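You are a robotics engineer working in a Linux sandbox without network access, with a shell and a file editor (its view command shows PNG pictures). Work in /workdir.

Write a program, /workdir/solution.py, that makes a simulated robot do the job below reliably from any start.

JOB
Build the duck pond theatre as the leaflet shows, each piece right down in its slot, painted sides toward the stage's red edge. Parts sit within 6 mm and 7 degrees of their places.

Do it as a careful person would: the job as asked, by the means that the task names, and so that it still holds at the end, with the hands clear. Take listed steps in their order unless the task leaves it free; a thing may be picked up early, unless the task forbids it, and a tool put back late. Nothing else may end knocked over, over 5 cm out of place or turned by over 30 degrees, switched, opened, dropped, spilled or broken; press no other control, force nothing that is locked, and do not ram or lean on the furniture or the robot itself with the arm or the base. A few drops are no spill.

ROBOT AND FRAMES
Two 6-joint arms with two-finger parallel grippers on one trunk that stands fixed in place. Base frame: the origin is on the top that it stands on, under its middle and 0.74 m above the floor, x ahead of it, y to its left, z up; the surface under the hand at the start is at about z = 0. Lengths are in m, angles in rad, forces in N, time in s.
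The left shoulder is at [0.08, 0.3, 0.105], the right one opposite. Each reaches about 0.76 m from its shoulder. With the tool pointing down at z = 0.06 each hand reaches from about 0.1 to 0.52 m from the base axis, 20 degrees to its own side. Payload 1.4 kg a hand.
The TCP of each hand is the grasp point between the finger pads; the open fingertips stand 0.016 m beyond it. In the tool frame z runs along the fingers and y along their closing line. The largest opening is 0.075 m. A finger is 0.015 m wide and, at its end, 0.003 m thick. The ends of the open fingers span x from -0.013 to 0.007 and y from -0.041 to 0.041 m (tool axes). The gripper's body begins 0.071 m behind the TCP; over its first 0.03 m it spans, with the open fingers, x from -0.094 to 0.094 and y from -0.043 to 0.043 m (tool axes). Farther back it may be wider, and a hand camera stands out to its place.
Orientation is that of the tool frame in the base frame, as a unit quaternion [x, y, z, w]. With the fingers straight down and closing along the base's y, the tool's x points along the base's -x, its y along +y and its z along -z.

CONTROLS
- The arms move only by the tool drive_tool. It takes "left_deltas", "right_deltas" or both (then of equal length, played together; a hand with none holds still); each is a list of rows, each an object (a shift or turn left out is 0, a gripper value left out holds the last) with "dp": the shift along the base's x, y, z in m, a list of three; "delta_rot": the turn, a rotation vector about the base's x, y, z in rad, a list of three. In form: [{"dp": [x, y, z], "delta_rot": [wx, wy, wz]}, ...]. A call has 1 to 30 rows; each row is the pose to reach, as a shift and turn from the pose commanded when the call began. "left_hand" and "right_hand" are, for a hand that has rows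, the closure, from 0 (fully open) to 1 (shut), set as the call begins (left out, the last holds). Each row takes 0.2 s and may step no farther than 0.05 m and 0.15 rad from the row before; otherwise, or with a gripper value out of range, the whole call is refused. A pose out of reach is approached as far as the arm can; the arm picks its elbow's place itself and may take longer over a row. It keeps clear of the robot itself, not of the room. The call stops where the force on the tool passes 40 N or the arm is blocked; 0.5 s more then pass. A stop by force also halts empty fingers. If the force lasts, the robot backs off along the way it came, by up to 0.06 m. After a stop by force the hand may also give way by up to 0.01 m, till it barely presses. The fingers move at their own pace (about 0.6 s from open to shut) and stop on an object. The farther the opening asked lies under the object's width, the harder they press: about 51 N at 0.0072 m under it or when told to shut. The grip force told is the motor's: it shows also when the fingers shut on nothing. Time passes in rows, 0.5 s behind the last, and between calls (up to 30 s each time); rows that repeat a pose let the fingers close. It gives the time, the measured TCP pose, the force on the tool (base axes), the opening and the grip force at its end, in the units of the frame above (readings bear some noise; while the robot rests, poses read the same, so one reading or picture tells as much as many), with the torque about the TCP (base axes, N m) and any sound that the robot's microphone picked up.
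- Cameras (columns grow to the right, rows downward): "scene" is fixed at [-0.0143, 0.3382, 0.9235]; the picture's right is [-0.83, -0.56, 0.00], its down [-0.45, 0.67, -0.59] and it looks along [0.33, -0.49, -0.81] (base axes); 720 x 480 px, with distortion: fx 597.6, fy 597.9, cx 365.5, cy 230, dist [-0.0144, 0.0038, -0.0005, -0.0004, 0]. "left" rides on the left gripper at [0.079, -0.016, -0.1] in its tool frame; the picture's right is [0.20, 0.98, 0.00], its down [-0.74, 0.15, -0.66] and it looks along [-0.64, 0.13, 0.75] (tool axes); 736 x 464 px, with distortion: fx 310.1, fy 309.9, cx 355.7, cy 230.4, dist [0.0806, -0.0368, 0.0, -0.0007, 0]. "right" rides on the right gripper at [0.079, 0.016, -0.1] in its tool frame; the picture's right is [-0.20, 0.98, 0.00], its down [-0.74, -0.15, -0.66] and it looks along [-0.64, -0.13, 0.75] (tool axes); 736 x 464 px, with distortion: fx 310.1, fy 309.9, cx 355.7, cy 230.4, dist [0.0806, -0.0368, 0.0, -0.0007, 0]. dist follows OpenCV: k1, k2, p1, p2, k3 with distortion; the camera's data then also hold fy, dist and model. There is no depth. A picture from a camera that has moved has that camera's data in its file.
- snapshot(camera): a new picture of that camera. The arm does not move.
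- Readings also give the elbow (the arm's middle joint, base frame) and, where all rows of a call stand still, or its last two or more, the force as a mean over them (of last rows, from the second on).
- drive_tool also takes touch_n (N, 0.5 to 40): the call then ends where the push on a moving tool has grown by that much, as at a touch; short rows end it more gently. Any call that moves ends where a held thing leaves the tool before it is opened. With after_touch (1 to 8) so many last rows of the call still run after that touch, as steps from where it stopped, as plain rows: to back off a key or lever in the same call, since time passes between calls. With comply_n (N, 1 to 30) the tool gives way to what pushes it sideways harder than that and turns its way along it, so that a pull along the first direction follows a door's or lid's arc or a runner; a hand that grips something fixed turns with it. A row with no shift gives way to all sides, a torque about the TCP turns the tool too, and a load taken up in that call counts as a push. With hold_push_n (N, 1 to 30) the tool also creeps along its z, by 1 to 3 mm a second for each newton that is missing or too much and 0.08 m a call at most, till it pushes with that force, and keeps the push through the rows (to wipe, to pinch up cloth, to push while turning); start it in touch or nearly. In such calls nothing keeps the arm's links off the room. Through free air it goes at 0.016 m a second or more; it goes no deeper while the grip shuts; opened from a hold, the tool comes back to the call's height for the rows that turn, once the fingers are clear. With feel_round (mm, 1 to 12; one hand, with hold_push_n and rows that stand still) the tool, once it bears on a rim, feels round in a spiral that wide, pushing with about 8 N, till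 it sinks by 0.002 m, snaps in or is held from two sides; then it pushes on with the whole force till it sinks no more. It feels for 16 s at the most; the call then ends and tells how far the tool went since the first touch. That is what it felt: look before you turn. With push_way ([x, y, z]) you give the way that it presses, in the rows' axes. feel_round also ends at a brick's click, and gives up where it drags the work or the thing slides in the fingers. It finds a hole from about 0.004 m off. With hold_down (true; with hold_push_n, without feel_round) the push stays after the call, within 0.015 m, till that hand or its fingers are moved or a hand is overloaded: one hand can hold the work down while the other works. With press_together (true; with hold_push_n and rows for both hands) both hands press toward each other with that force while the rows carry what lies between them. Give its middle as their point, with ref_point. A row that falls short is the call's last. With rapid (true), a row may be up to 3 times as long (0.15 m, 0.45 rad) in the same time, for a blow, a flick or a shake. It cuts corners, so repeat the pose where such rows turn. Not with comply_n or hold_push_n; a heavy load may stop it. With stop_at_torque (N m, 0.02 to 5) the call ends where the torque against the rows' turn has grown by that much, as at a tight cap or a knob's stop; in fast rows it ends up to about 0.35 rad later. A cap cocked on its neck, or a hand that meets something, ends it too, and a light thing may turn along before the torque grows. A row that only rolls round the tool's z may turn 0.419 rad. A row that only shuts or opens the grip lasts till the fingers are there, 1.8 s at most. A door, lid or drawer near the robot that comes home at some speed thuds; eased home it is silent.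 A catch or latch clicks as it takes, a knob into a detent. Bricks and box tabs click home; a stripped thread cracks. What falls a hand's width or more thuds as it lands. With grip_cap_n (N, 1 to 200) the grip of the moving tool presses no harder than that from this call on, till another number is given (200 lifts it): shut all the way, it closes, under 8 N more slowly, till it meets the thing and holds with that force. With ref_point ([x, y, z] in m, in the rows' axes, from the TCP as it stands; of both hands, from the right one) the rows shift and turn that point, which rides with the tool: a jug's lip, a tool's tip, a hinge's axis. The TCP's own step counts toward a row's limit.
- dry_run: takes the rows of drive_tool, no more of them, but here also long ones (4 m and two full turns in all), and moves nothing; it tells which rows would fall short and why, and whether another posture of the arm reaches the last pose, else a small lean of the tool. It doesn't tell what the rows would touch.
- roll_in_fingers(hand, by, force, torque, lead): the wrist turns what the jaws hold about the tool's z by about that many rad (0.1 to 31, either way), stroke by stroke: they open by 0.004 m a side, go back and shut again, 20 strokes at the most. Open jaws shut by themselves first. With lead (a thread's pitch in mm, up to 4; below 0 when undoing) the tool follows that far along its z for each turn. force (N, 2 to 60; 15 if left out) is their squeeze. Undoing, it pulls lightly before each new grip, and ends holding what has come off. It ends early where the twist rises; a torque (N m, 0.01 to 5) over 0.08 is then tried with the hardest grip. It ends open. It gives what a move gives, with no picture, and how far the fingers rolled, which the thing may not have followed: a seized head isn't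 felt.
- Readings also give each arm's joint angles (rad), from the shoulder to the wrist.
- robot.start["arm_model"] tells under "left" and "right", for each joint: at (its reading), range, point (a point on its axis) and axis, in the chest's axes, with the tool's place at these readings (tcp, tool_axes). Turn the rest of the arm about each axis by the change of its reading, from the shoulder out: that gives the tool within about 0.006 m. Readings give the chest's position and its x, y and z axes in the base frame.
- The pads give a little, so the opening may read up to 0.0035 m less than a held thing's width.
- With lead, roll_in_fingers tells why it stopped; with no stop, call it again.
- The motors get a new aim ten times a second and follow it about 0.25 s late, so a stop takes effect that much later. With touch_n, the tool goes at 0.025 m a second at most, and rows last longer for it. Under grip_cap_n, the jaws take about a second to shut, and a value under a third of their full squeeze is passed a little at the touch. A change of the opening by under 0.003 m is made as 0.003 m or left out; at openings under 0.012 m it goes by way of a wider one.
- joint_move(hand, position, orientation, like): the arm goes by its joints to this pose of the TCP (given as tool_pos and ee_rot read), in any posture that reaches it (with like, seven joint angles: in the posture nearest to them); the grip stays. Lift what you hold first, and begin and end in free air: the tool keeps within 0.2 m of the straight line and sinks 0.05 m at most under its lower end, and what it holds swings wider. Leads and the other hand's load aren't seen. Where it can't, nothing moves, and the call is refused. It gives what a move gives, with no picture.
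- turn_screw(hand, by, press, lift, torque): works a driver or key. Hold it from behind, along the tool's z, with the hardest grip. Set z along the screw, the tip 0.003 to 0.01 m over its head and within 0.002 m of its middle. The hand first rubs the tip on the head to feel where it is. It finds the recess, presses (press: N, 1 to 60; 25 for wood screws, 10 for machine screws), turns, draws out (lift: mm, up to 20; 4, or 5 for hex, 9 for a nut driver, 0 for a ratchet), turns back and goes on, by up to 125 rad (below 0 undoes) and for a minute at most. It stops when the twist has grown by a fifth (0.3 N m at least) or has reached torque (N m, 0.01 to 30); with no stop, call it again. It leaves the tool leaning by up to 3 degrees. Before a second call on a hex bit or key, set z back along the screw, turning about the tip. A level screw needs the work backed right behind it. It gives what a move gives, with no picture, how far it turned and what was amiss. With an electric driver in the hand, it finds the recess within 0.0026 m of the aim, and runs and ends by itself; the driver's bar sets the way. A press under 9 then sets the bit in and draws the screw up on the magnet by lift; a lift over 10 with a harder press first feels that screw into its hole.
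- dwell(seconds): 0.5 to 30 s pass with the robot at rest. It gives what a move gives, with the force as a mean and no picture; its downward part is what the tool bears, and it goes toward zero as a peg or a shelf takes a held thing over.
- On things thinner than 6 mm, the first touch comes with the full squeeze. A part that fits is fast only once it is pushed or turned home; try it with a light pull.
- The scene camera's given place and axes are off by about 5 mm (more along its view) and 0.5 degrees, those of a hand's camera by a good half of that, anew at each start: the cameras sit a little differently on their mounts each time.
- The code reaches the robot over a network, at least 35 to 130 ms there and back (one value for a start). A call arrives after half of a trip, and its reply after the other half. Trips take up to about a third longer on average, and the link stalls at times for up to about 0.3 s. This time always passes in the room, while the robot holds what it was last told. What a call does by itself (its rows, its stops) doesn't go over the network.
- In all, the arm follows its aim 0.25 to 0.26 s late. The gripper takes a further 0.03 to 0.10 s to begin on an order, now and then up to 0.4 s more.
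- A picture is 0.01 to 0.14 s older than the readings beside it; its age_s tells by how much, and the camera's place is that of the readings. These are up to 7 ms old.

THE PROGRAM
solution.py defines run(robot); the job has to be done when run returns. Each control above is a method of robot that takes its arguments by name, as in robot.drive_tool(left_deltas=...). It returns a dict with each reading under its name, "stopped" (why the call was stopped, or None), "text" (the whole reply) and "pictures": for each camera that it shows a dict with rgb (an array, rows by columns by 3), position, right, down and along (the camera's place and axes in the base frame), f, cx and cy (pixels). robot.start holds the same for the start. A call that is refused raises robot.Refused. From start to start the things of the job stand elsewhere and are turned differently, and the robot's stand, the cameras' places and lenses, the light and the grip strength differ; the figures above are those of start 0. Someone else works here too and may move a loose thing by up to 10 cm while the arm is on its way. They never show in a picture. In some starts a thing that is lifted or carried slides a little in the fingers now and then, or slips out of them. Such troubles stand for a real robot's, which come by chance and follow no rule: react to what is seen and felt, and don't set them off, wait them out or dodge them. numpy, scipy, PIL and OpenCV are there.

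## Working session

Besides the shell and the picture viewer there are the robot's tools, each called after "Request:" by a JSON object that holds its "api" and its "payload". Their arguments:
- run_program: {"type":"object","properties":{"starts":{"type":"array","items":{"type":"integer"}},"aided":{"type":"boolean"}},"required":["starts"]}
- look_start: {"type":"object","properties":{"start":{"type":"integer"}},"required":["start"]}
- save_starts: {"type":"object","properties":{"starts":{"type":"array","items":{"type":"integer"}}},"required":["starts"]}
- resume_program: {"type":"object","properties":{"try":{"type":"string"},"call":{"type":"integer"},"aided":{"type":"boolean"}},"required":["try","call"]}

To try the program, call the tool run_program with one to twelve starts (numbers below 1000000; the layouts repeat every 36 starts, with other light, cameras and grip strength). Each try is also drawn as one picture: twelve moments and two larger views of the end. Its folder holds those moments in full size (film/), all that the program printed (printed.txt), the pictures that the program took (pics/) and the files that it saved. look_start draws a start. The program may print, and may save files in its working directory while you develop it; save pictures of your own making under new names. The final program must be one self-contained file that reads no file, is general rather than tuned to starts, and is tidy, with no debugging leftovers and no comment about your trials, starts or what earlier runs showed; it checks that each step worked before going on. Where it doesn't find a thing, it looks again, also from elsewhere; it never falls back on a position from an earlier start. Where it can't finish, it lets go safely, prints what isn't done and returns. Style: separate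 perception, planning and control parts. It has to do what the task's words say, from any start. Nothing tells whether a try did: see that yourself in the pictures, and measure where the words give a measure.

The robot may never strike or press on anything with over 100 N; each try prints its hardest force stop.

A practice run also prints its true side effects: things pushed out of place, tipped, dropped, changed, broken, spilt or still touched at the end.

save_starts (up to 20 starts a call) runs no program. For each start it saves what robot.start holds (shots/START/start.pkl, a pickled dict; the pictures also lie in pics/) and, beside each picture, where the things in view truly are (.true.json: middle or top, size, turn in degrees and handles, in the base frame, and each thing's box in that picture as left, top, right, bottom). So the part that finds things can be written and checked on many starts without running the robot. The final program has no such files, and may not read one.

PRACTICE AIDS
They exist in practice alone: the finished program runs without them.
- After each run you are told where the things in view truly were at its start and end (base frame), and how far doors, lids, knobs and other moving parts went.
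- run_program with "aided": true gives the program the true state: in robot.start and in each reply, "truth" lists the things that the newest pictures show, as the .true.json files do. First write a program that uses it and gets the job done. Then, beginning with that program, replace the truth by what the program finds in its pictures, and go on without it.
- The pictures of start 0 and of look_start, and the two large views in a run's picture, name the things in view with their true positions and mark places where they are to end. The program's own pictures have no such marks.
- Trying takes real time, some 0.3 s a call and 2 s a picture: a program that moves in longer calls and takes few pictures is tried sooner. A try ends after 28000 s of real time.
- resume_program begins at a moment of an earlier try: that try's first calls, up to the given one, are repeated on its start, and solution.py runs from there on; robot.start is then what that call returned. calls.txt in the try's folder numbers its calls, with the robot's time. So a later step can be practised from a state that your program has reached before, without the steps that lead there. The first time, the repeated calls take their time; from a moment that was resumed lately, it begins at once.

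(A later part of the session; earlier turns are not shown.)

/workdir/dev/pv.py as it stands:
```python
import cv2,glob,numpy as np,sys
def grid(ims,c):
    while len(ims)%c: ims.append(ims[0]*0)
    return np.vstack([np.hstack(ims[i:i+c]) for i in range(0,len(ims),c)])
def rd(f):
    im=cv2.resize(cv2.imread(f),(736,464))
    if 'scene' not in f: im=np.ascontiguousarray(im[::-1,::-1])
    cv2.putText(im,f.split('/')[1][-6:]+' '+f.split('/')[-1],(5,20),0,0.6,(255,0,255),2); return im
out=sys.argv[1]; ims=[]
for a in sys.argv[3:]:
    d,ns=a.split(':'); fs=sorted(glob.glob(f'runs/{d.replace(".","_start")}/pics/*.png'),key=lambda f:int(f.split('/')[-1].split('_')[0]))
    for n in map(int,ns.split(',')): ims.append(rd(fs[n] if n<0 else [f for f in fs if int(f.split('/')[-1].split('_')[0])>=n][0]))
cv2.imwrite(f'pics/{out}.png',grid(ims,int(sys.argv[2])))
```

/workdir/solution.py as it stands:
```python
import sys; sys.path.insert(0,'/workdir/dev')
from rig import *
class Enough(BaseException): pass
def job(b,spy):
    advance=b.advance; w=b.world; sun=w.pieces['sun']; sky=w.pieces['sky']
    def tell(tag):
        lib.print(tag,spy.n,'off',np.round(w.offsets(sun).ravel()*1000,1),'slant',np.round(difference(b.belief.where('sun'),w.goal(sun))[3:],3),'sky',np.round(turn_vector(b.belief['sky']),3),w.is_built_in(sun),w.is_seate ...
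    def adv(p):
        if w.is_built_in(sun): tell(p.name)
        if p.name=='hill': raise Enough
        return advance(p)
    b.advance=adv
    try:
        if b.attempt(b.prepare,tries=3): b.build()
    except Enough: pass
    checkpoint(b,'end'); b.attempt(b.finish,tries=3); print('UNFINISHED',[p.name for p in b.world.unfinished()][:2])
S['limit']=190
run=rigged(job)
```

```bash
cd /workdir; cp dev/final_035.py solution.py; grep -n "sun" runs/036_start990028/full.txt | head -3; sed -n '/== .*sun/,$p' runs/036_start990028/full.txt | cut -c1-220 | tail -110
```

```text
182:  [115] sunk [-0.2 -0.5  0.6 -0.3 -0.5  0.3] True -0.04837626243330651
189:== [123] sun t=289 cpu=63
190:  [123] grasp sun right [ 0.   0.2 -1. ] [ 0.   3.  -3.3] 0.0108
== [123] sun t=289 cpu=63
  [123] grasp sun right [ 0.   0.2 -1. ] [ 0.   3.  -3.3] 0.0108
    look 127 right board:744/0.98 stage:0/0.00 sun:73/0.88 [ 0.5 -0.  0.4 -1.3 -3.4 1.8] [ 0. 0. -0. -0. 0. -0.] [-0.1 -0.1 0. -0.1 0.7 0.9]
    look 129 right board:680/0.97 stage:0/0.00 sun:91/0.66 [ 0.4 -0.3 0.3 -2.2 -1.  2.6] [ 0. 0. -0. 0. 0. 0.] [ 0.  0.  0.  0.1 -0.6 -1.1]
    look 129 right board:680/0.97 stage:0/0.00 sun:92/0.66 J:sun [ 0.4 -0.3 0.3 -2.2 -0.9 2.5] [ 0. 0. 0. 0. -0. 0.] [-0. -0.4 0.9 15.1 -1.5 -2.2]
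    look 129 right board:677/0.96 stage:0/0.00 sun:99/0.37 J:sun [ 0.4 -0.3 0.3 -2.3 -1.  2.5] [ 0. 0. 0. -0. -0. 0.] [ -0.7  -0.2  11. -128.4 -17.2  1.7]
  [130] shut [-0.1  0.2  0.1  3.2 -2.1  1.3] 0.0099 0.0108
    look 132 right board:771/0.97 stage:0/0.00 sun:73/0.72 [ 0.3 0.1 -0.6 -2.4 0.3 -0. ] [ 0. -0. 0. 0. 0. 0.] [ 0.2 -0.5 -0.3 3.6 4. -0.1]
    look 132 right board:777/0.96 stage:0/0.00 sun:50/0.31 J:sun [ 0.3 0.1 -0.6 -2.4 0.3 -0. ] [ 0. -0. -0. -0. 0. 0.] [ 0.3  5.8  5. -60.8  2.6  3.3]
    look 132 right board:771/0.97 stage:0/0.00 sun:71/0.74 J:sun [ 0.3 0.1 -0.6 -2.4 0.3 -0. ] [ 0. -0. 0. -0. 0. 0.] [ 0.1 -0.9 0.  3.  4. -0.4]
  [132] grip [ 0.6  0.  -0.5 -3.4 -2.3  0.7]
== [132] sun t=309 cpu=65
    look 136 left board:85/0.99 stage:829/0.95 sun:91/0.86 sky:275/0.91 [-0.3 0.7 -0.6 0.5 -0.9 0. ] [ 0.1 0.  0.1 0.3 -0.2 0.4] [ 0.5 -0.3 -0.3 -0.6 -2.5 2.7] [ 0. -0.1 -0.1 -0.5 -0.6 -0.8]
    look 137 right board:237/0.95 stage:731/0.84 sun:66/0.78 sky:181/0.92 [-0.6 -0.3 0.3 -0.6 0.8 -0.5] [-0.1 0.  0.1 0.5 0.3 0.7] [-0.7 0.5 0.2 -0.9 0.5 -0.1] [ 0. -0.  0.  0.2 0.  0.7]
    look 137 right board:237/0.95 stage:731/0.84 sun:41/0.26 sky:192/0.87 J:sun [-0.6 -0.2 0.3 -0.8 0.8 -0.5] [-0.1 0.  0.1 0.5 0.3 0.7] [-1.1 -0.2 3.3 0.8 0.4 0.6] [ 0. -0.  0.  0.1 0.1 0.7]
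    look 137 right board:237/0.95 stage:731/0.84 sun:65/0.71 sky:182/0.91 J:sun [-0.6 -0.2 0.3 -0.8 0.8 -0.5] [-0.1 0.  0.1 0.5 0.3 0.7] [ -0.4  1.7 -0.9 -72.  1.2 -11.8] [ 0. -0.  0.  0.1 0.  0.7]
  [138] settle [ 1.4  0.2 -0.5 -0.  -3.9  1.7] glide
    look 139 left board:91/0.97 stage:833/0.96 sun:88/0.86 sky:277/0.92 [-0.2 0.1 -0.1 -0.1 -0.4 0.1] [ 0.1 0.  0.1 0.3 -0.1 -0. ] [ 0.1 -0.2 -0.4 -0.7 -0.5 2. ] [ 0.  0. -0.1 -1.2 -0.6 -2.1]
    look 140 right board:262/0.96 stage:772/0.88 sun:68/0.75 sky:181/0.85 [-0.3 -0. -0.1 0.7 0.6 -0.3] [-0.1 0.  0.1 0.5 0.4 0.4] [-0.5 0.3 0.2 -1.2 -0.5 -0.9] [ 0. -0.1 0.  0.5 0.5 2.1]
    look 140 right board:261/0.95 stage:772/0.88 sun:39/0.13 sky:191/0.83 J:sun [-0.4 0. -0.1 0.5 0.6 -0.3] [-0.1 0.  0.1 0.4 0.4 0.4] [ -1.5  8.3  6.8 -82.9  0.3 -12.6] [ 0. -0.1 0.  0.3 0.5 1.9]
    look 140 right board:261/0.96 stage:772/0.88 sun:52/0.33 sky:184/0.86 J:sun [-0.4 0. -0.1 0.5 0.6 -0.3] [-0.1 0.  0.1 0.4 0.4 0.4] [ -1.   3.6  4.1 -209.2  -0.8 -33.4] [ 0. -0.1 0.  0.3 0.5 2. ]
  [141] settle [ -0.3   0.6  -0.4  -6.3 -13.7   4.7] 1.54>0.75 [0.  0.  0.  5.3 0.  0. ]
    look 142 right board:261/0.95 stage:774/0.90 sun:59/0.75 sky:187/0.87 [-0. -0.2 0.1 0.1 -1.2 -1.6] [-0.1 0.  0.1 0.3 0.3 0.7] [ 0.3 -0.1 0.1 0.3 -1.6 -2. ] [-0.  0.  0. -0.4 -0.5 0.1]
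    look 142 right board:261/0.95 stage:774/0.90 sun:41/0.16 sky:192/0.83 J:sun [ 0. -0.2 0.1 0.1 -1.1 -1.7] [-0.1 0.  0.1 0.3 0.4 0.6] [ -0.8  8.8  5.8 -62.  -0.6 -10.9] [-0.  0.  0. -0.5 -0.5 0.3]
    look 142 right board:261/0.95 stage:774/0.90 sun:61/0.75 sky:186/0.86 J:sun [ 0. -0.2 0.1 0. -1.1 -1.7] [-0.1 0.  0.1 0.3 0.4 0.7] [-0.1 -1.1 1.4 9.7 -1.2 -0.3] [-0.  0.  0. -0.4 -0.4 0.1]
  [143] settle [ -0.   -0.2  -0.3  -5.4 -14.5  -4.2] 0.66>0.51 [-1.9  0.   0.   0.   0.   2.1]
    look 144 right board:258/0.96 stage:771/0.89 sun:56/0.76 sky:184/0.88 [0. 0.3 0.1 0.5 0. 1.4] [-0.1 -0.  0.1 0.4 0.3 0.4] [-0.1 0.4 0.1 0.2 -0.9 0.6] [-0. -0.  0.  0.5 -0.4 0.2]
    look 144 right board:258/0.96 stage:771/0.89 sun:35/0.13 sky:188/0.84 J:sun [ 0.  0.3 0.1 0.5 -0.  1.4] [-0.1 -0.  0.1 0.5 0.3 0.4] [ -1.1  6.1  6.9 -20.3  0.  -1.6] [-0. -0.  0.  0.4 -0.5 0.3]
    look 144 right board:258/0.96 stage:771/0.89 sun:55/0.28 sky:185/0.86 J:sun [ 0.  0.3 0.1 0.5 -0.  1.4] [-0.1 -0.  0.1 0.5 0.3 0.4] [ -1.1  2.2  6.5 -147.3  -0.1 -22.1] [-0. -0.  0.  0.4 -0.4 0.3]
  [144] lined [ -0.    0.2  -0.3  -5.2 -15.4  -3.6] 2 [ 0.2  0.  -1.  -0.6  3.5 -0. ]
  [145] plunged [-3.7  0.2 18.8 -3.8  0.2 19. ] 0
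    look 147 left board:92/0.98 stage:837/0.96 sun:87/0.78 sky:253/0.94 [ 0.1 0. -0.1 -0.2 -0.3 0.5] [ 0.2 0.1 0.  0.1 -0.3 -0.2] [-0.1 -0.5 -0.2 -3.  0.3 -0. ] [ 0.1 0.1 -0.1 -1.7 -0.4 -2.5]
    look 147 left board:92/0.98 stage:837/0.96 sun:86/0.78 sky:254/0.95 J:sun [ 0.1 0. -0.1 -0.2 -0.3 0.4] [ 0.1 0.1 0.  0.1 -0.3 -0.3] [ 0.1 -0.6 -0.2 -6. -0.2 -0.4] [ 0.1 0.1 -0.1 -1.7 -0.4 -2.7]
    look 147 left board:92/0.98 stage:837/0.96 sun:86/0.78 sky:253/0.94 J:sun [ 0.1 -0. -0.1 -0.2 -0.3 0.4] [ 0.1 0.1 0.  0.1 -0.3 -0.3] [ 0.1 -0.6 -0.2 -6.4 -0.2 -0.5] [ 0.1 0.1 -0.1 -1.7 -0.4 -2.6]
    look 148 right board:262/0.79 stage:790/0.93 sun:51/0.74 sky:183/0.87 [ 0. -0.1 -0.1 0.3 -0.8 0.2] [0.1 0. 0.1 0.2 0.2 0.6] [ 0.1 0.1 0.1 -0.1 -1. -0.7] [ 0.1 -0.1 0.  0.7 0.8 2.1]
    look 148 right board:256/0.78 stage:790/0.93 sun:37/0.26 sky:181/0.89 J:sun [ 0. -0.1 -0.1 0.2 -0.8 0.1] [0. 0. 0.1 0.2 0.2 0.6] [ -0.3  6.3  3.3 -85.9  0.  -8.6] [ 0.1 -0.  0.  0.5 0.7 2.3]
    look 148 right board:262/0.78 stage:790/0.93 sun:60/0.55 sky:186/0.88 J:sun [ 0. -0. -0.1 0.2 -0.8 0.2] [0. 0. 0.1 0.1 0.2 0.6] [ -0.  -0.1  0.8 -10.9  0.  -1.1] [ 0.1 -0.  0.  0.5 0.8 2.2]
  [148] hook False -0.992407049056558 17.3823165635596 -0.05611909795128992
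    look 150 left board:91/0.98 stage:837/0.96 sun:87/0.82 sky:249/0.96 [-0.1 0.  0. -0.1 -0.1 0. ] [ 0.1 -0.  0.  0.1 -0.1 -0. ] [ 0. -0. -0.1 -0.6 -0.1 0.5] [ 0.  0.1 -0.1 -1.3 5.7 -2.5]
    look 150 left board:91/0.98 stage:837/0.96 sun:87/0.83 sky:249/0.96 J:sun [-0.1 0.  0. -0.1 -0.1 0. ] [ 0.1 -0.  0.  0.2 -0.1 -0. ] [ 0. -0.1 -0.1 -0.9 -0.2 0.4] [ 0.  0.1 -0.1 -1.4 5.7 -2.5]
    look 150 left board:91/0.98 stage:837/0.96 sun:87/0.82 sky:249/0.96 J:sun [-0.1 0.  0. -0.1 -0.1 0. ] [ 0. -0.  0.  0.1 -0.1 -0. ] [ 0.1 -0. -0.1 -1.2 -0.2 0.5] [ 0.  0.1 -0.1 -1.4 5.7 -2.6]
    look 151 right board:264/0.77 stage:793/0.84 sun:49/0.78 sky:182/0.85 [ 0.1 -0. -0.1 0.  0.3 0.7] [-0.  0.  0.  0.2 -0.1 0.4] [-0.  0.1 0.1 0.4 -0.1 0. ] [-0. -0.1 0.  1.3 0.7 2.6]
    look 151 right board:259/0.76 stage:793/0.84 sun:43/0.34 sky:184/0.83 J:sun [ 0.1 -0. -0.1 -0.  0.3 0.7] [-0.  0.  0.  0.2 -0.1 0.4] [ -0.5  4.1  6.5 -28.8  0.5 -1.8] [-0. -0.1 -0.  1.2 0.7 2.5]
    look 151 right board:260/0.76 stage:793/0.84 sun:43/0.37 sky:183/0.85 J:sun [ 0.1 -0. -0.1 -0.  0.3 0.7] [-0.  0.  0.  0.2 -0.1 0.4] [ -0.4  2.5  4.7 -211.2  -0.  -14.7] [-0. -0.1 -0.  1.2 0.8 2.5]
  [151] hook True 0.23509135270202133 11.920966554407636 -0.04984755031074825
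    look 152 left board:83/0.98 stage:837/0.96 sun:87/0.84 sky:250/0.96 [-0.1 -0.  0. -0.3 -0.2 -0.3] [ 0.  0.  0.  0.1 0. -0.1] [ 0.  0.  0. -0.9 -0.  1.1] [ 0.  0.1 -0. -1.5 0.5 -2.3]
    look 152 left board:83/0.98 stage:837/0.96 sun:87/0.84 sky:250/0.96 J:sun [-0.1 -0.  0. -0.3 -0.2 -0.3] [ 0.  0.  0.  0.1 0. -0.1] [ 0.  0.  0. -1.1 -0.1 1.1] [ 0.  0.1 -0. -1.5 0.5 -2.3]
    look 152 left board:83/0.98 stage:837/0.96 sun:87/0.84 sky:250/0.96 J:sun [-0.1 -0.  0. -0.3 -0.2 -0.3] [ 0.  0.  0.  0.1 0. -0.1] [ 0.  0.  0. -1.2 -0.  1. ] [ 0.  0.1 -0. -1.5 0.5 -2.3]
    look 153 right board:271/0.76 stage:797/0.85 sun:53/0.77 sky:183/0.87 [ 0.1 -0. -0.  0.1 -0.3 0.1] [-0.  0.  0.  0.2 -0.1 0.4] [ 0.1 -0.  0.  0.6 -0.9 -1.1] [-0. -0.1 0.  1.3 0.4 2.6]
    look 153 right board:265/0.74 stage:797/0.85 sun:46/0.35 sky:185/0.85 J:sun [ 0.1 -0. -0.  0.1 -0.2 0. ] [-0.  0.  0.  0.2 -0.1 0.3] [-0.5 4.9 7. -7.8 0. -0.1] [-0. -0.1 -0.  1.3 0.4 2.6]
    look 153 right board:265/0.74 stage:797/0.85 sun:47/0.46 sky:187/0.85 J:sun [ 0.1 -0. -0.  0.1 -0.2 0. ] [-0.  0.  0.  0.2 -0.1 0.3] [ -0.5  4.6  6.4 -328.3  -0.6 -23.4] [-0. -0.1 0.  1.3 0.4 2.6]
  [153] notch [-0.8  0.3 12. ] 0.42448142502043135 -0.073817249660225 -0.04895958177605349
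  [154] plunged [2.4 0.5 1.  2.4 0.5 1.2] 0
    look 156 left board:95/0.98 stage:839/0.95 sun:79/0.77 sky:240/0.93 [ 0.  0.1 0.  0. -0.5 -0.3] [ 0. -0.  0.  0.2 -0.  0.1] [-0. -0. -0.3 0.1 0.6 -0.2] [-0.1 -0.4 0. -3.8 -0.8 -5.7]
    look 156 left board:95/0.98 stage:839/0.96 sun:78/0.77 sky:240/0.94 J:sun [ 0.  0.1 0.  0. -0.5 -0.3] [ 0. -0.  0.  0.2 -0.  0. ] [-0. -0. -0.3 -0.2 0.5 -0.1] [-0.1 -0.4 0. -3.8 -0.9 -5.7]
    look 156 left board:95/0.98 stage:839/0.96 sun:79/0.77 sky:240/0.94 J:sun [ 0.  0.1 0.  0. -0.5 -0.3] [ 0. -0.  0.  0.2 -0.  0.1] [-0. -0. -0.3 -0.1 0.4 -0.1] [-0.1 -0.4 0. -3.6 -0.9 -5.6]
    look 157 right board:242/0.97 stage:750/0.94 sun:48/0.81 sky:204/0.89 [-0.  0.3 -0.3 0.2 0.4 1.8] [0.1 0. 0. 0.3 0.5 0.7] [-0.3 0.2 0.1 1.4 1.  1.9] [-0. -0.2 -0.  2.9 1.  4.3]
    look 157 right board:237/0.98 stage:750/0.94 sun:34/0.37 sky:196/0.90 J:sun [-0.  0.3 -0.3 0.2 0.4 1.8] [0.1 0. 0. 0.3 0.5 0.6] [ -0.2  4.2  6.8 -20.2  0.2  1.6] [-0. -0.2 -0.  2.8 1.  4.2]
    look 157 right board:242/0.97 stage:750/0.94 sun:43/0.64 sky:199/0.90 J:sun [-0.  0.3 -0.3 0.2 0.5 1.8] [0.1 0. 0. 0.3 0.5 0.7] [ -0.3  0.9  -0.2 -114.3  1.2  0.6] [-0. -0.2 -0.  2.8 0.9 4.3]
  [157] sunk [-0.4  1.   0.2 -0.4  1.   0.2] True -0.009941769416083508
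    look 160 left board:85/0.96 stage:842/0.96 sun:132/0.81 sky:242/0.96 [ 0.  0.  0. -0.3 -0.4 -0.3] [ 0.1 -0.  0.  0.2 -0.1 0.5] [-0.2 -0.1 -0.4 -0.9 1. -1.1] [ 0.2 0.2 -0. -3.2 -3. -3.7]
    look 161 right board:244/0.85 stage:771/0.87 sun:0/0.00 sky:79/0.82 [-0.3 0.2 -0.5 2.4 0.2 0.4] [-0.2 -0.2 0.1 0.4 0.5 -0.5] [-0. -0.1 0.  0.2 0.5 0.2] [-0.1 -0.2 0.  0.6 0.6 1.2]
  [161] left [-0.3  0.5 -0.2 -0.3  0.5 -0.1] -0.008472417338208808
    look 164 left board:210/0.87 stage:376/1.00 [ 0.4 -0.1 0.1 -1. -3.  2.2] [-0.  0.1 0.  0.1 -0.3 -0.5]
    look 164 left board:210/0.88 stage:376/1.00 sky:374/0.96 sun:96/0.85 [-0.1 0. -0. -0.1 -0.4 0.2] [-0.  0.1 0.  0.1 -0.2 -0.4] [-0.1 -0.2 -0.2 1.8 -0.6 2. ] [ 0. -0.2 -0.2 1.4 1.2 0.1]
    look 164 left board:210/0.88 stage:376/1.00 sun:96/0.85 sky:373/0.96 [-0.1 0. -0. -0.1 -0.3 0.1] [-0.  0.1 0.  0.1 -0.2 -0.3] [-0.  0. -0. -0. -0. -0.8] [-0.  0. -0.  0.3 -0.4 0.1]
  [164] survey sky:True/-3 sun:True/-4
== [164] hill t=385 cpu=86
hill 164 off [-0.2  0.7 -0.4 -0.2  0.7 -0.4] slant [ 0.001 -0.007 -0.003] sky [-0.002 -0.003 -0.002] True True 0.9
== [164] end t=385 cpu=86
```

```bash
cd /workdir; sed -n '/== .*sky/,/== .*sun/p' runs/036_start990028/full.txt | grep -v "^    look" | cut -c1-200; echo; grep -v "^    look" runs/036_start990007/full.txt | grep -B12 -A12 "no free path" | cut -c1-200
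```

```text
== [31] sky t=71 cpu=37
  [31] grasp sky left [ 0.  -0.8 -0.6] [  0.   0. 114.] 0.004
  [37] settle [ 0.9 -0.9  0.3 -5.9  1.  -0.6] 1.55>1.06 [ -1.4   0.  -11.5  11.    0.    0. ]
  [38] shut [ 0.8 -0.8  0.3 -5.8  1.3 -0.6] 0.0033 0.004
  [40] grip [ 1.9 -0.1 -1.   1.7  8.4 -0.3]
== [40] sky t=121 cpu=40
  [45] settle [-2.6  0.9 -3.4 13.6 14.5  0.4] glide
  [48] settle [-3.8  1.7 -4.6 12.2 12.5  0.6] glide
  [50] settle [0.2 0.4 0.3 4.9 3.2 1.5] 4.14>0.42 [ -2.9   0.  -12.4   0.    0.   -5.2]
  [52] settle [-1.3  1.4 -1.6  9.1  5.4  0.3] 0.83>1.58 [1.4 0.  0.  0.  0.  0. ]
  [54] settle [-3.1  1.9 -4.8 12.2  8.3 -3. ] 1.68>3.21 [ 2.   0.  -6.6  0.   0.  -4.3]
  [56] settle [-1.6  1.5 -3.2  8.9  6.6 -1.5] 3.81>1.88 [ -3.6   0.  -12.6   0.    0.    0. ]
  [58] settle [-2.4  3.2 -4.1 13.6  9.6 -1.2] 2.09>3.20 [-1.7  0.  -7.4  0.   0.   0. ]
  [60] settle [-3.7  2.4 -4.7 14.5  7.2 -7. ] 3.37>3.90 [  0.    0.  -13.1   0.    0.   -5.4]
  [62] settle [-1.7  4.3 -3.9 18.4  3.5 -0.9] 3.48>3.55 [  0.    0.  -14.5   0.    3.2   0. ]
  [63] lined [-1.2  4.4 -3.8 18.6  2.4  0.3] 8 [-0.1  0.1 -1.   1.4  1.   0. ]
  [64] plunged [-1.5  3.7 12.1 -1.6  3.7 10.6] 0
  [65] pushed [-1.1  2.9 12.9 -0.3  2.9 12.7]
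  [67] settle [-1.5  1.5 -2.7 -2.2  1.5  1.5] 5.43>2.55 [  0.    0.   -4.7 -20.5 -11.2   0. ]
  [74] settle [-1.6  1.4 -1.4  4.1  2.3 -2.2] 2.15>1.88 [ 0.   0.  -6.5  0.   0.  -6.6]
  [76] settle [ 1.  -2.   7.2 -9.4 -9.1 -3. ] 1.73>2.11 [ 0.   0.  -6.4  0.   0.  -3. ]
  [78] settle [ 0.1  1.6 -1.6  7.5  2.5 -0. ] 1.47>1.19 [0.  7.5 6.7 0.  0.  0. ]
  [80] settle [-0.7  1.6  1.4  5.7  2.3 -2. ] 1.27>1.69 [ 1.1  0.  -5.7  0.   0.   0. ]
  [82] settle [ 0.9 -1.4 -1.2  8.9  3.7 -2. ] 1.82>1.55 [ 0.   8.3 -9.4  0.   0.   0. ]
  [84] settle [-0.1  3.1 -6.4 23.3 13.5  3.7] 1.91>2.57 [ 0.  -7.2  7.   0.   0.   4.9]
  [86] settle [-0.2  2.5 -8.6 25.8 12.3  3.6] 2.58>2.50 [  1.9  -4.9 -10.2   0.    0.    0. ]
  [88] settle [-3.2  4.3 -2.6 25.7 11.7  1.9] 2.34>4.44 [  1.3 -11.5  -4.8   0.    0.    0. ]
  [89] lined [-2.   5.  -2.7 26.4 11.2  4.2] 8 [-0.1  0.1 -1.   1.4  1.   0. ]
  [90] plunged [-1.3  5.3 11.9 -0.4  5.3  9.2] 1
  [91] pushed [-0.2  3.2 12.9  0.4  3.2 12.6]
  [93] settle [-0.8  1.8 -3.7  2.5 -1.8  9.5] 5.25>2.74 [  3.9   0.    0.  -23.4   0.    5.9]
  [96] settle [-0.8  0.9  2.4  5.7 -5.   4. ] 2.86>1.48 [  0.    0.  -10.2   0.    0.   -6.1]
  [98] settle [ 1.2 -1.2  5.2  0.5 -9.6  4.7] 1.30>1.19 [ 0.   8.4 -6.4  0.   0.   0. ]
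  [100] settle [-2.4  2.3 -5.6 21.6  9.5  7. ] 0.98>2.58 [0.  6.9 2.8 0.  0.  2.1]
  [102] settle [-0.3  1.3 -1.8 16.7  1.1  3.2] 3.04>1.02 [  0.    0.  -12.1   0.    0.   -4.3]
  [104] settle [-1.1  2.2 -3.  19.2  5.2  6.1] 0.84>1.96 [ 0.   0.  -4.2  0.   0.   3.3]
  [106] settle [-1.6  2.9 -3.9 23.4  5.1  6.9] 2.20>2.63 [  0.   0. -10.   0.   0.   0.]
  [108] settle [-2.6  3.2 -3.8 24.2  4.4 -2.7] 2.71>3.38 [  0.    0.  -11.1   0.   -4.6  -7. ]
  [110] settle [ 0.5  0.   3.6  8.9 -5.7 -2.5] 3.25>1.03 [  0.    4.8 -16.3   0.    0.    0. ]
  [111] lined [ 0.2  0.1  3.5  9.3 -5.3 -3.1] 8 [-0.1  0.1 -1.   1.4  1.   0. ]
  [112] plunged [0.4 1.4 6.6 0.4 1.5 4.1] 2
  [115] sunk [-0.2 -0.5  0.6 -0.3 -0.5  0.3] True -0.04837626243330651
  [119] left [ 0.  -0.4  0.1 -0.1 -0.4  0.1] -0.05171421250864876
  [123] survey sky:True/-56
== [123] sun t=289 cpu=63

== [40] sky t=118 cpu=40
  [46] settle [  0.   -1.7  -1.5 -10.7   4.4   2.8] glide
  [49] settle [  0.   -2.6  -0.7 -11.8  19.4   5.2] 4.42>2.15 [  5.    0.    0.  -10.5 -10.4   0. ]
  [51] settle [ 0.8 -2.  -0.3 -7.8 16.5  4.8] 2.04>1.89 [ 0.   0.   0.   0.  -9.   2.2]
  [53] settle [-1.2 -0.7 -0.6 -8.6 23.4  6.4] 1.74>1.36 [5.7 0.  0.  0.  0.  1.9]
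  [55] settle [ 0.9 -1.  -0.5 -7.4 14.9  9.2] 1.13>1.44 [-4.7  0.   0.   0.  -7.2 -3.8]
  [57] settle [-0.4 -0.4 -0.1 -8.5 19.   7.5] 1.36>0.83 [ 3.  -2.3  0.   0.   0.   5.1]
  [58] lined [-0.4 -0.3 -0.1 -8.2 19.3  7.4] 5 [-0.3  0.  -1.   0.2  3.6  0. ]
  [59] plunged [-1.4 -0.2  9.  -0.6 -0.2  9.7] 0
  [60] pushed [-0.5 -0.6  3.6 -0.  -0.6  4.3]
  [63] sunk [-0.4 -0.1  0.6 -0.4 -0.1  0.6] True -0.0471835116944799
  [67] left [-0.1 -0.4  0.2 -0.3 -0.4  0. ] -0.0318168085361571
A step failed: no free path for the right arm
== [69] sun t=196 cpu=72
  [71] grasp sun right [ 0.  0. -1.] [ 0.   0.  -3.3] 0.0108
  [75] settle [-0.2  0.4 -0.6  0.6  5.7  2.6] 2.69>0.45 [-7.7  0.   4.2  0.   0.   0. ]
  [78] settle [ 0.2 -0.3 -1.1 -4.3  2.8  2.8] 2.59>0.60 [  0.    0.  -17.2  13.4   6.3   0. ]
  [79] shut [ 0.3 -0.1 -1.1 -4.1 -0.6  2.3] 0.0099 0.0108
  [81] grip [-0.2 -0.1 -1.4 -4.1 -4.5 -1.7]
== [81] sun t=229 cpu=76
  [87] settle [-0.6 -0.2 -2.  -1.2  4.3  0.2] glide
  [90] settle [ -0.1   1.   -0.4  -3.2 -11.1  13.3] 1.10>0.94 [ -2.6  -3.3   0.    0.    0.  -15.1]
  [92] settle [  0.1   0.2  -0.4  -2.7 -11.6  12.3] 0.73>0.45 [-2.4  0.   0.   0.   0.  -1.7]
  [93] lined [  0.    0.4  -0.4  -3.3 -12.5  12.8] 2 [ 0.2  0.1 -1.  -1.1  3.5 -0. ]
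  [94] plunged [-3.6  0.8 16.8 -3.4  0.8 17. ] 0
```

```bash
cd /workdir; cat src/p8_control.py; cat runs/035_start990023/printed.txt; wc -l runs/035_start*/calls.txt
```

```text
# ======================================================================================
# Control
# ======================================================================================


class Trouble(Exception):
    """A step did not work."""


def damped_step(rates, wanted, chosen):
    """The step of the chosen joints that comes nearest to the wanted change."""
    rates = rates * chosen
    return np.linalg.solve(rates.T @ rates + 1e-4 * np.eye(6), rates.T @ wanted)


class Arm:
    """Drives one arm. A moving joint trails its command by a lead that grows with its load. A resting joint sticks
    till the command is half as far ahead again, so small steps are made by swings that fade out round the aim."""
    LEAD = np.array([0.0045, 0.003, 0.013, 0.008, 0.008, 0.0085])
    LEAD_PER_LOAD = np.array([0, 0.0018, 0, 0.008, 0.018, 0])
    BIAS = np.array([0, -0.002, -0.002, -0.0023, -0.0007, 0])
    SWINGS = np.repeat([1.9, -1.7, 1.5, -1.3, 1.1, -0.9], 2)
    SHOULDER = np.eye(6)[1]

    def __init__(self, robot, hand, belief):
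        self.robot, self.hand, self.belief, self.chain = robot, hand, belief, CHAINS[hand]
        belief.note(robot.start)
        self.command, self.adrift, self.way_back = self.reading, True, []
        self.extra = {way: np.zeros(6) for way in (1, 0, -1)}

    @property
    def reading(self):
        return self.belief.readings[self.hand]

    @property
    def gap(self):
        return self.belief.gaps[self.hand]

    @property
    def tool(self):
        return self.belief.tool(self.hand)

    def _friction(self, q):
        return self.LEAD + self.LEAD_PER_LOAD * np.abs(self.chain.load(q))

    def _lead(self, q, ways):
        return self.BIAS + ways * self._friction(q) + np.abs(ways) * np.where(ways > 0, self.extra[1], self.extra[-1])

    def _learn(self, ways):
        """Corrects the leads of the joints that have just moved freely these ways."""
        surprise = self.command - self.reading - self._lead(self.reading, ways)
        for way in (1, -1):
            self.extra[way] += 0.4 * np.where(ways == way, np.clip(surprise, -0.006, 0.006), 0)

    def anchor(self):
        """Makes the present pose the commanded one, which the robot does not tell. Near the other arm it may refuse."""
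        q = np.clip(self.reading, self.chain.LOW + 0.01, self.chain.HIGH - 0.01)
        tool = self.chain.tool(q)
        with contextlib.suppress(self.robot.Refused):
            self.belief.note(self.robot.joint_move(
                hand=self.hand, position=tool[:3, 3].tolist(), like=np.insert(q, 2, 0).tolist(),
                orientation=Rotation.from_matrix(tool[:3, :3]).as_quat().tolist()))
            self.command, self.adrift = q, False

    def send(self, commands, **options):
        """Plays commanded joint angles, one set a row; a step that is too long for a row takes several."""
        rows = [self.command]
        for q in np.clip(commands, self.chain.LOW + 0.004, self.chain.HIGH - 0.004):
            step = difference(self.chain.tool(q), self.chain.tool(rows[-1]))
            count = int(max(np.linalg.norm(step[:3]) / 0.044, np.linalg.norm(step[3:]) / 0.135)) + 1
            rows += list(np.linspace(rows[-1], q, count + 1)[1:])
        for first in range(1, len(rows), 30):
            part, origin = rows[first:first + 30], self.chain.tool(self.command)
            steps = [difference(tool, origin) for tool in self.chain.tool(part)]
            deltas = [{"dp": step[:3].tolist(), "delta_rot": step[3:].tolist()} for step in steps]
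            reply = self.robot.drive_tool(**{self.hand + "_deltas": deltas}, **options)
            self.belief.note(reply)
            if reply["stopped"] or "out of reach" in reply["text"]:
                self.command, self.adrift = self.reading, True
                self.way_back = rows[np.linalg.norm(np.array(rows) - self.reading, axis=1).argmin()::-1]
                raise Trouble("the %s arm stopped: %s" % (self.hand, reply["stopped"] or "out of reach"))
            self.command = part[-1]

    def back_off(self):
        """After a stop, goes back a little along the way it came."""
        rows, self.way_back = self.way_back, []
        here = self.chain.tool(self.reading)[:3, 3]
        rows = list(itertools.takewhile(lambda q: np.linalg.norm(self.chain.tool(q)[:3, 3] - here) < 0.05, rows))
        if rows:
            self.send(rows)

    def grip(self, gap, rows=4, force=200):
        closure = float(np.clip(1 - gap / WIDEST_GAP, 0, 1))
        self.send([self.command] * rows, grip_cap_n=force, **{self.hand + "_hand": closure})

    def travel(self, space, path):
        """Follows a path of true joint angles, slowly where there is little room."""
        self.extra = {way: 0.6 * extra for way, extra in self.extra.items()}
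        rows = []
        for a, b in zip(path, path[1:]):
            q = np.linspace(a, b, 60)
            tools = self.chain.tool(q)
            shift = np.linalg.norm(np.diff(tools[:, :3, 3], axis=0), axis=1)
            swing = np.linalg.norm(np.diff(tools[:, :3, :3], axis=0), axis=(1, 2)) / np.sqrt(2)
            pace = np.clip(0.9 * minimum_filter1d(space.clearance(q), 9)[1:], 0.007, 0.032)
            times = np.r_[0, np.cumsum(np.maximum(shift, 0.26 * swing) / pace)]
            marks = np.interp(np.linspace(0, times[-1], int(times[-1]) + 2)[1:], times, np.linspace(0, 1, 60))
            q, ways = a + (b - a) * np.r_[marks, 1, 1][:, None], np.sign(b - a)
            rows += list(q - self.belief.joint_errors(self.hand, q, ways) + self._lead(q, ways))
        self.send(rows + rows[-1:])
        self.belief.ways[self.hand] = ways

    def glide(self, tool, pace=0.006):
        """Moves the tool in a straight line to a pose in the board's frame. Tells the ways of the joints that slid."""
        start, before = self.tool, self.reading
        step = difference(tool, start)
        count = int(max(np.linalg.norm(step[:3]), 0.2 * np.linalg.norm(step[3:])) / pace) + 1
        line = np.array([nudged(start, step * part) for part in np.linspace(0, 1, count + 1)])
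        path = self.chain.solve(inverse(self.belief.stand(self.hand)) @ line)
        if np.isnan(path).any():
            raise Trouble("the %s arm does not reach" % self.hand)
        ways, rows = self.belief.ways[self.hand].copy(), []
        moving = np.abs(path - path[0]).max(0) > 0.15 * self._friction(before)
        for last, q in zip(path, path[1:]):
            ways = np.where(moving & (np.abs(q - last) > 1e-4), np.sign(q - last), ways)
            aim = q - self.belief.joint_errors(self.hand, q - (path[0] - before), ways)
            rows.append(np.where(moving, aim + self._lead(aim, np.sign(ways)), before + self.BIAS))
        self.send([rows[0] - 0.8 * moving * (path[1] - path[0])] + rows + rows[-1:] * 2)
        return np.where(moving & (ways * (self.reading - before) > 0.004), np.sign(ways), 0)

    def rates(self, point):
        """How a frame that rides with the tool shifts and turns with each joint, in the board's frame."""
        q, stand = self.belief.joints(self.hand), self.belief.stand(self.hand)
        moved = stand @ self.chain.tool(q + 1e-5 * np.eye(6)) @ point
        return np.array([difference(frame, self.tool @ point) for frame in moved]).T / 1e-5

    def trim(self, aim, weights, point=np.eye(4)):
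        """One correction of a frame that rides with the tool: a glide if it is far from the aim, else a small step
        by as few joints as serve."""
        miss = difference(self.tool @ point, aim)
        if np.linalg.norm(weights @ miss) > 0.006:
            self._learn(self.glide(aim @ inverse(point)))
            SAY("settle", difference(self.tool @ point, aim), "glide")
            return
        rates, friction, wanted = self.rates(point), self._friction(self.reading), -weights @ miss
        weighted = weights @ rates
        scatter = np.square(0.16 * friction * np.linalg.norm(weighted, axis=0)) + (0.005 * friction) ** 2
        steps = [damped_step(weighted, wanted, np.array(chosen)) for chosen in itertools.product((0, 1), repeat=6)][1:]
        step = min(steps, key=lambda s: np.square(weighted @ s - wanted).sum() + scatter[s != 0].sum() + 3e-4 * s @ s)
        swing = (step != 0) * friction * np.where(np.abs(rates[2]) > 0.1, np.sign(rates[2]), np.sign(step))
        ways = np.where(step == 0, self.belief.ways[self.hand], 0)
        middle = self.belief.joints(self.hand) + step - self.belief.joint_errors(self.hand, self.reading, ways)
        self.send(middle + self.BIAS + (step != 0) * self.extra[0] + np.r_[self.SWINGS, 0][:, None] * swing)
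        self.extra[0] += 0.4 * (step != 0) * np.clip(middle - self.reading, -0.005, 0.005)
        self.belief.shake(self.hand, ways, step != 0)
        SAY("settle", difference(self.tool @ point, aim), "%.2f>%.2f" % (np.linalg.norm(wanted) / MM, np.linalg.norm(weights @ difference(self.tool @ point, aim)) / MM), step / MM)

    def settle(self, aim, weights, tolerance, tries):
        for _ in range(tries):
            if np.linalg.norm(weights @ difference(self.tool, aim)) > tolerance:
                self.trim(aim, weights)

    def plunge(self, angle):
        """Lowers the tool by the shoulder alone, so that it keeps to one arc however the joint slips."""
        rest, lead = self.reading + self.BIAS, self._friction(self.reading)
        self.send(rest + self.SHOULDER * (lead + angle * np.array([0, 0.4, 0.7, 1, 1])[:, None]))
A step failed: the hill is not where it was
A step failed: the hill is not where it was
A step failed: no way to grasp the short wave
A step failed: no way to grasp the short wave
A step failed: no way to grasp the short wave
The theatre is built.
   595 runs/035_start990001/calls.txt
   653 runs/035_start990003/calls.txt
   645 runs/035_start990005/calls.txt
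   697 runs/035_start990010/calls.txt
   606 runs/035_start990011/calls.txt
   593 runs/035_start990014/calls.txt
   608 runs/035_start990019/calls.txt
   687 runs/035_start990023/calls.txt
   574 runs/035_start990026/calls.txt
   347 runs/035_start990028/calls.txt
   585 runs/035_start990031/calls.txt
   627 runs/035_start990033/calls.txt
  7217 total
```

```bash
cd /workdir; python3 - <<'E'
import re
L=[l.split() for l in open('runs/035_start990023/calls.txt')]
L=[l for l in L if l and l[0].isdigit()]
prev=0
for l in L:
    t=float(l[1])
    if t-prev>14: print(l,round(t-prev,1))
    prev=t
E
ls runs/035_start990023/pics | grep png | tail -130 | tr '\n' ' '
```

```text
['33', '91.8', 's', 'drive_tool'] 26.3
417_right.png 418_left.png 420_right.png 421_left.png 424_left.png 426_left.png 430_right.png 431_left.png 434_left.png 435_right.png 439_right.png 442_right.png 445_right.png 448_right.png 453_left.png 454_right.png 456_left.png 457_right.png 459_right.png 462_left.png 463_right.png 466_left.png 467_right.png 471_left.png 475_right.png 477_right.png 481_right.png 487_left.png 488_right.png 490_left.png 491_right.png 493_right.png 496_left.png 497_right.png 500_left.png 501_right.png 506_left.png 511_right.png 513_right.png 516_right.png 521_left.png 522_right.png 524_left.png 525_right.png 527_right.png 529_right.png 531_right.png 533_right.png 536_left.png 537_right.png 541_left.png 542_right.png 545_left.png 550_right.png 552_right.png 556_right.png 559_left.png 560_right.png 563_left.png 564_right.png 566_right.png 568_right.png 570_right.png 573_left.png 574_right.png 577_left.png 578_right.png 581_left.png 586_right.png 588_right.png 591_right.png 596_left.png 597_right.png 599_left.png 600_right.png 602_right.png 605_left.png 606_right.png 609_left.png 610_right.png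 613_left.png 618_right.png 620_right.png 624_right.png 627_left.png 628_right.png 630_left.png 631_right.png 633_right.png 635_right.png 638_left.png 639_right.png 642_left.png 643_right.png 647_left.png 650_right.png 654_right.png 657_right.png 659_right.png 665_right.png 669_left.png 670_right.png 672_left.png 673_right.png 675_right.png 677_right.png 679_right.png 681_right.png 683_right.png 686_left.png 687_right.png 688_left.png 692_left.png 693_right.png 696_left.png 698_left.png 701_right.png 704_left.png 707_right.png 712_left.png 716_right.png 719_left.png 723_right.png 726_left.png 730_right.png 733_scene.png 736_right.png 738_right.png 741_left.png 744_right.png 
```

```bash
cd /workdir; ls runs/035_start990023/pics | grep png | sort -n | tail -42 | tr '\n' ' '; python3 dev/pv.py a 4 035.990023:581,586,588,591,596,597,605,606,609,610,613,618,620,624,627,628
```

```text
633_right.png 635_right.png 638_left.png 639_right.png 642_left.png 643_right.png 647_left.png 650_right.png 654_right.png 657_right.png 659_right.png 665_right.png 669_left.png 670_right.png 672_left.png 673_right.png 675_right.png 677_right.png 679_right.png 681_right.png 683_right.png 686_left.png 687_right.png 688_left.png 692_left.png 693_right.png 696_left.png 698_left.png 701_right.png 704_left.png 707_right.png 712_left.png 716_right.png 719_left.png 723_right.png 726_left.png 730_right.png 733_scene.png 736_right.png 738_right.png 741_left.png 744_right.png 
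```

View /workdir/pics/a.png

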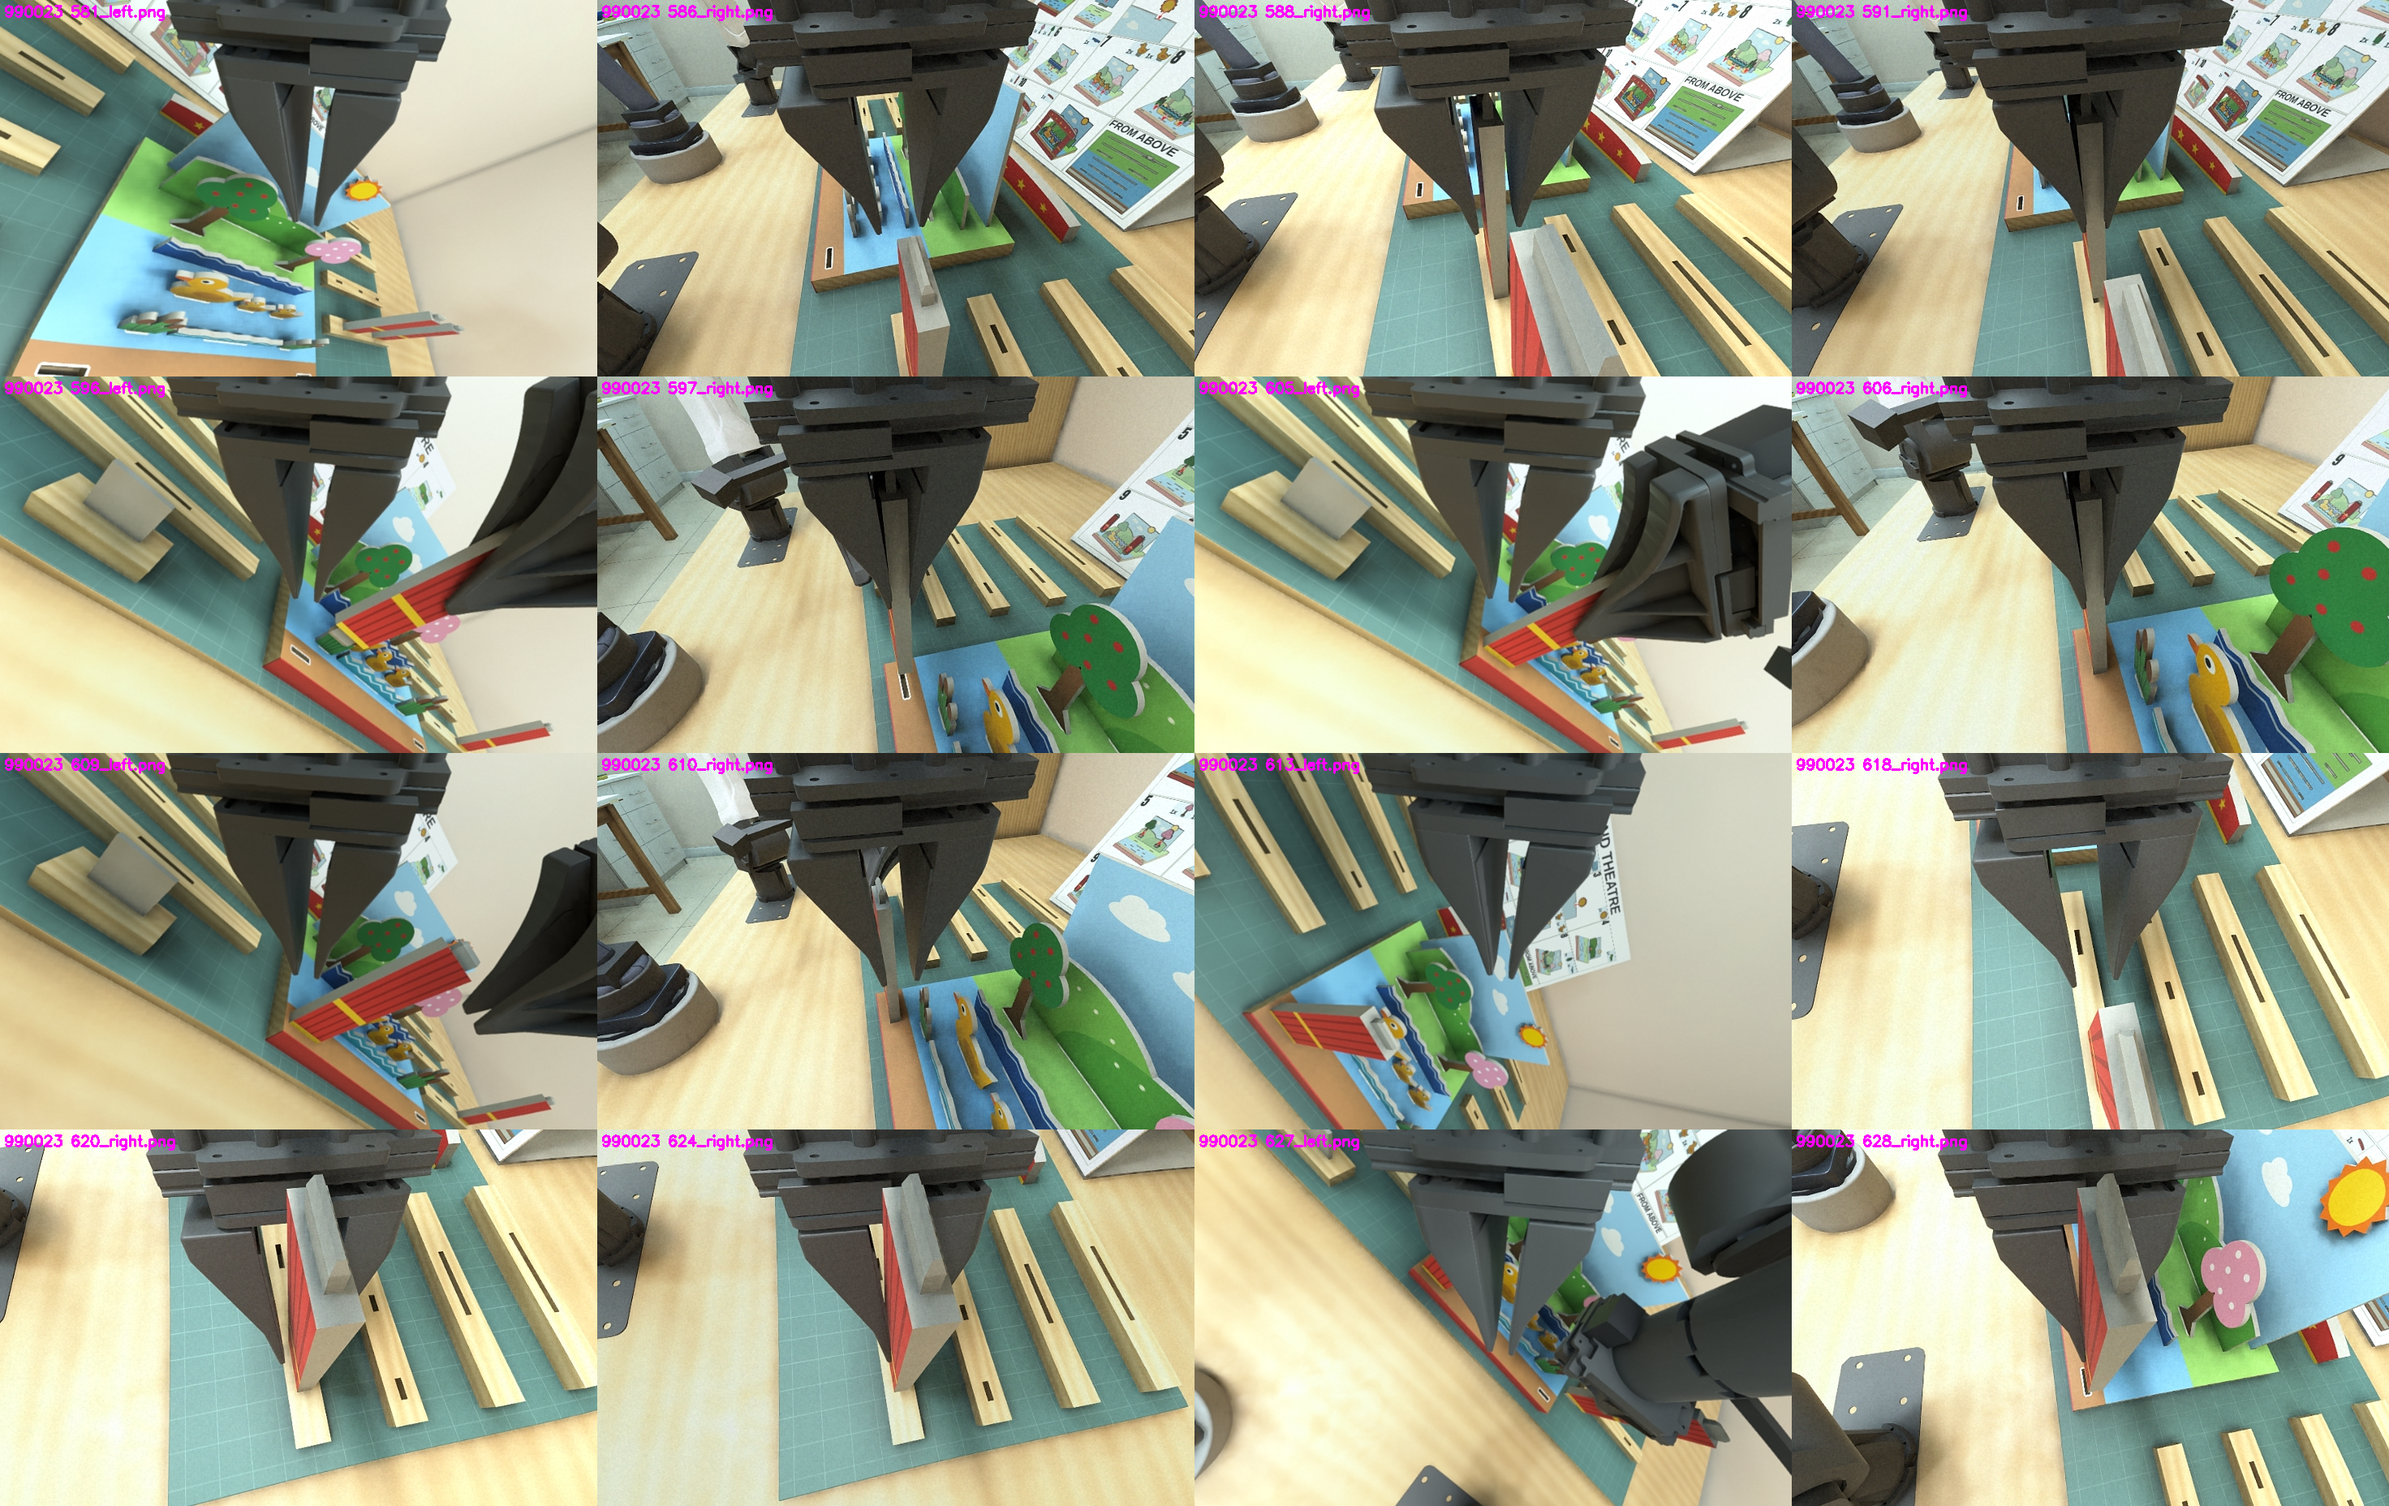

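```bash
cd /workdir; python3 dev/pv.py a 4 035.990023:696,698,701,704,707,712,716,719,723,726,730,736
```

```text
(no output)
```

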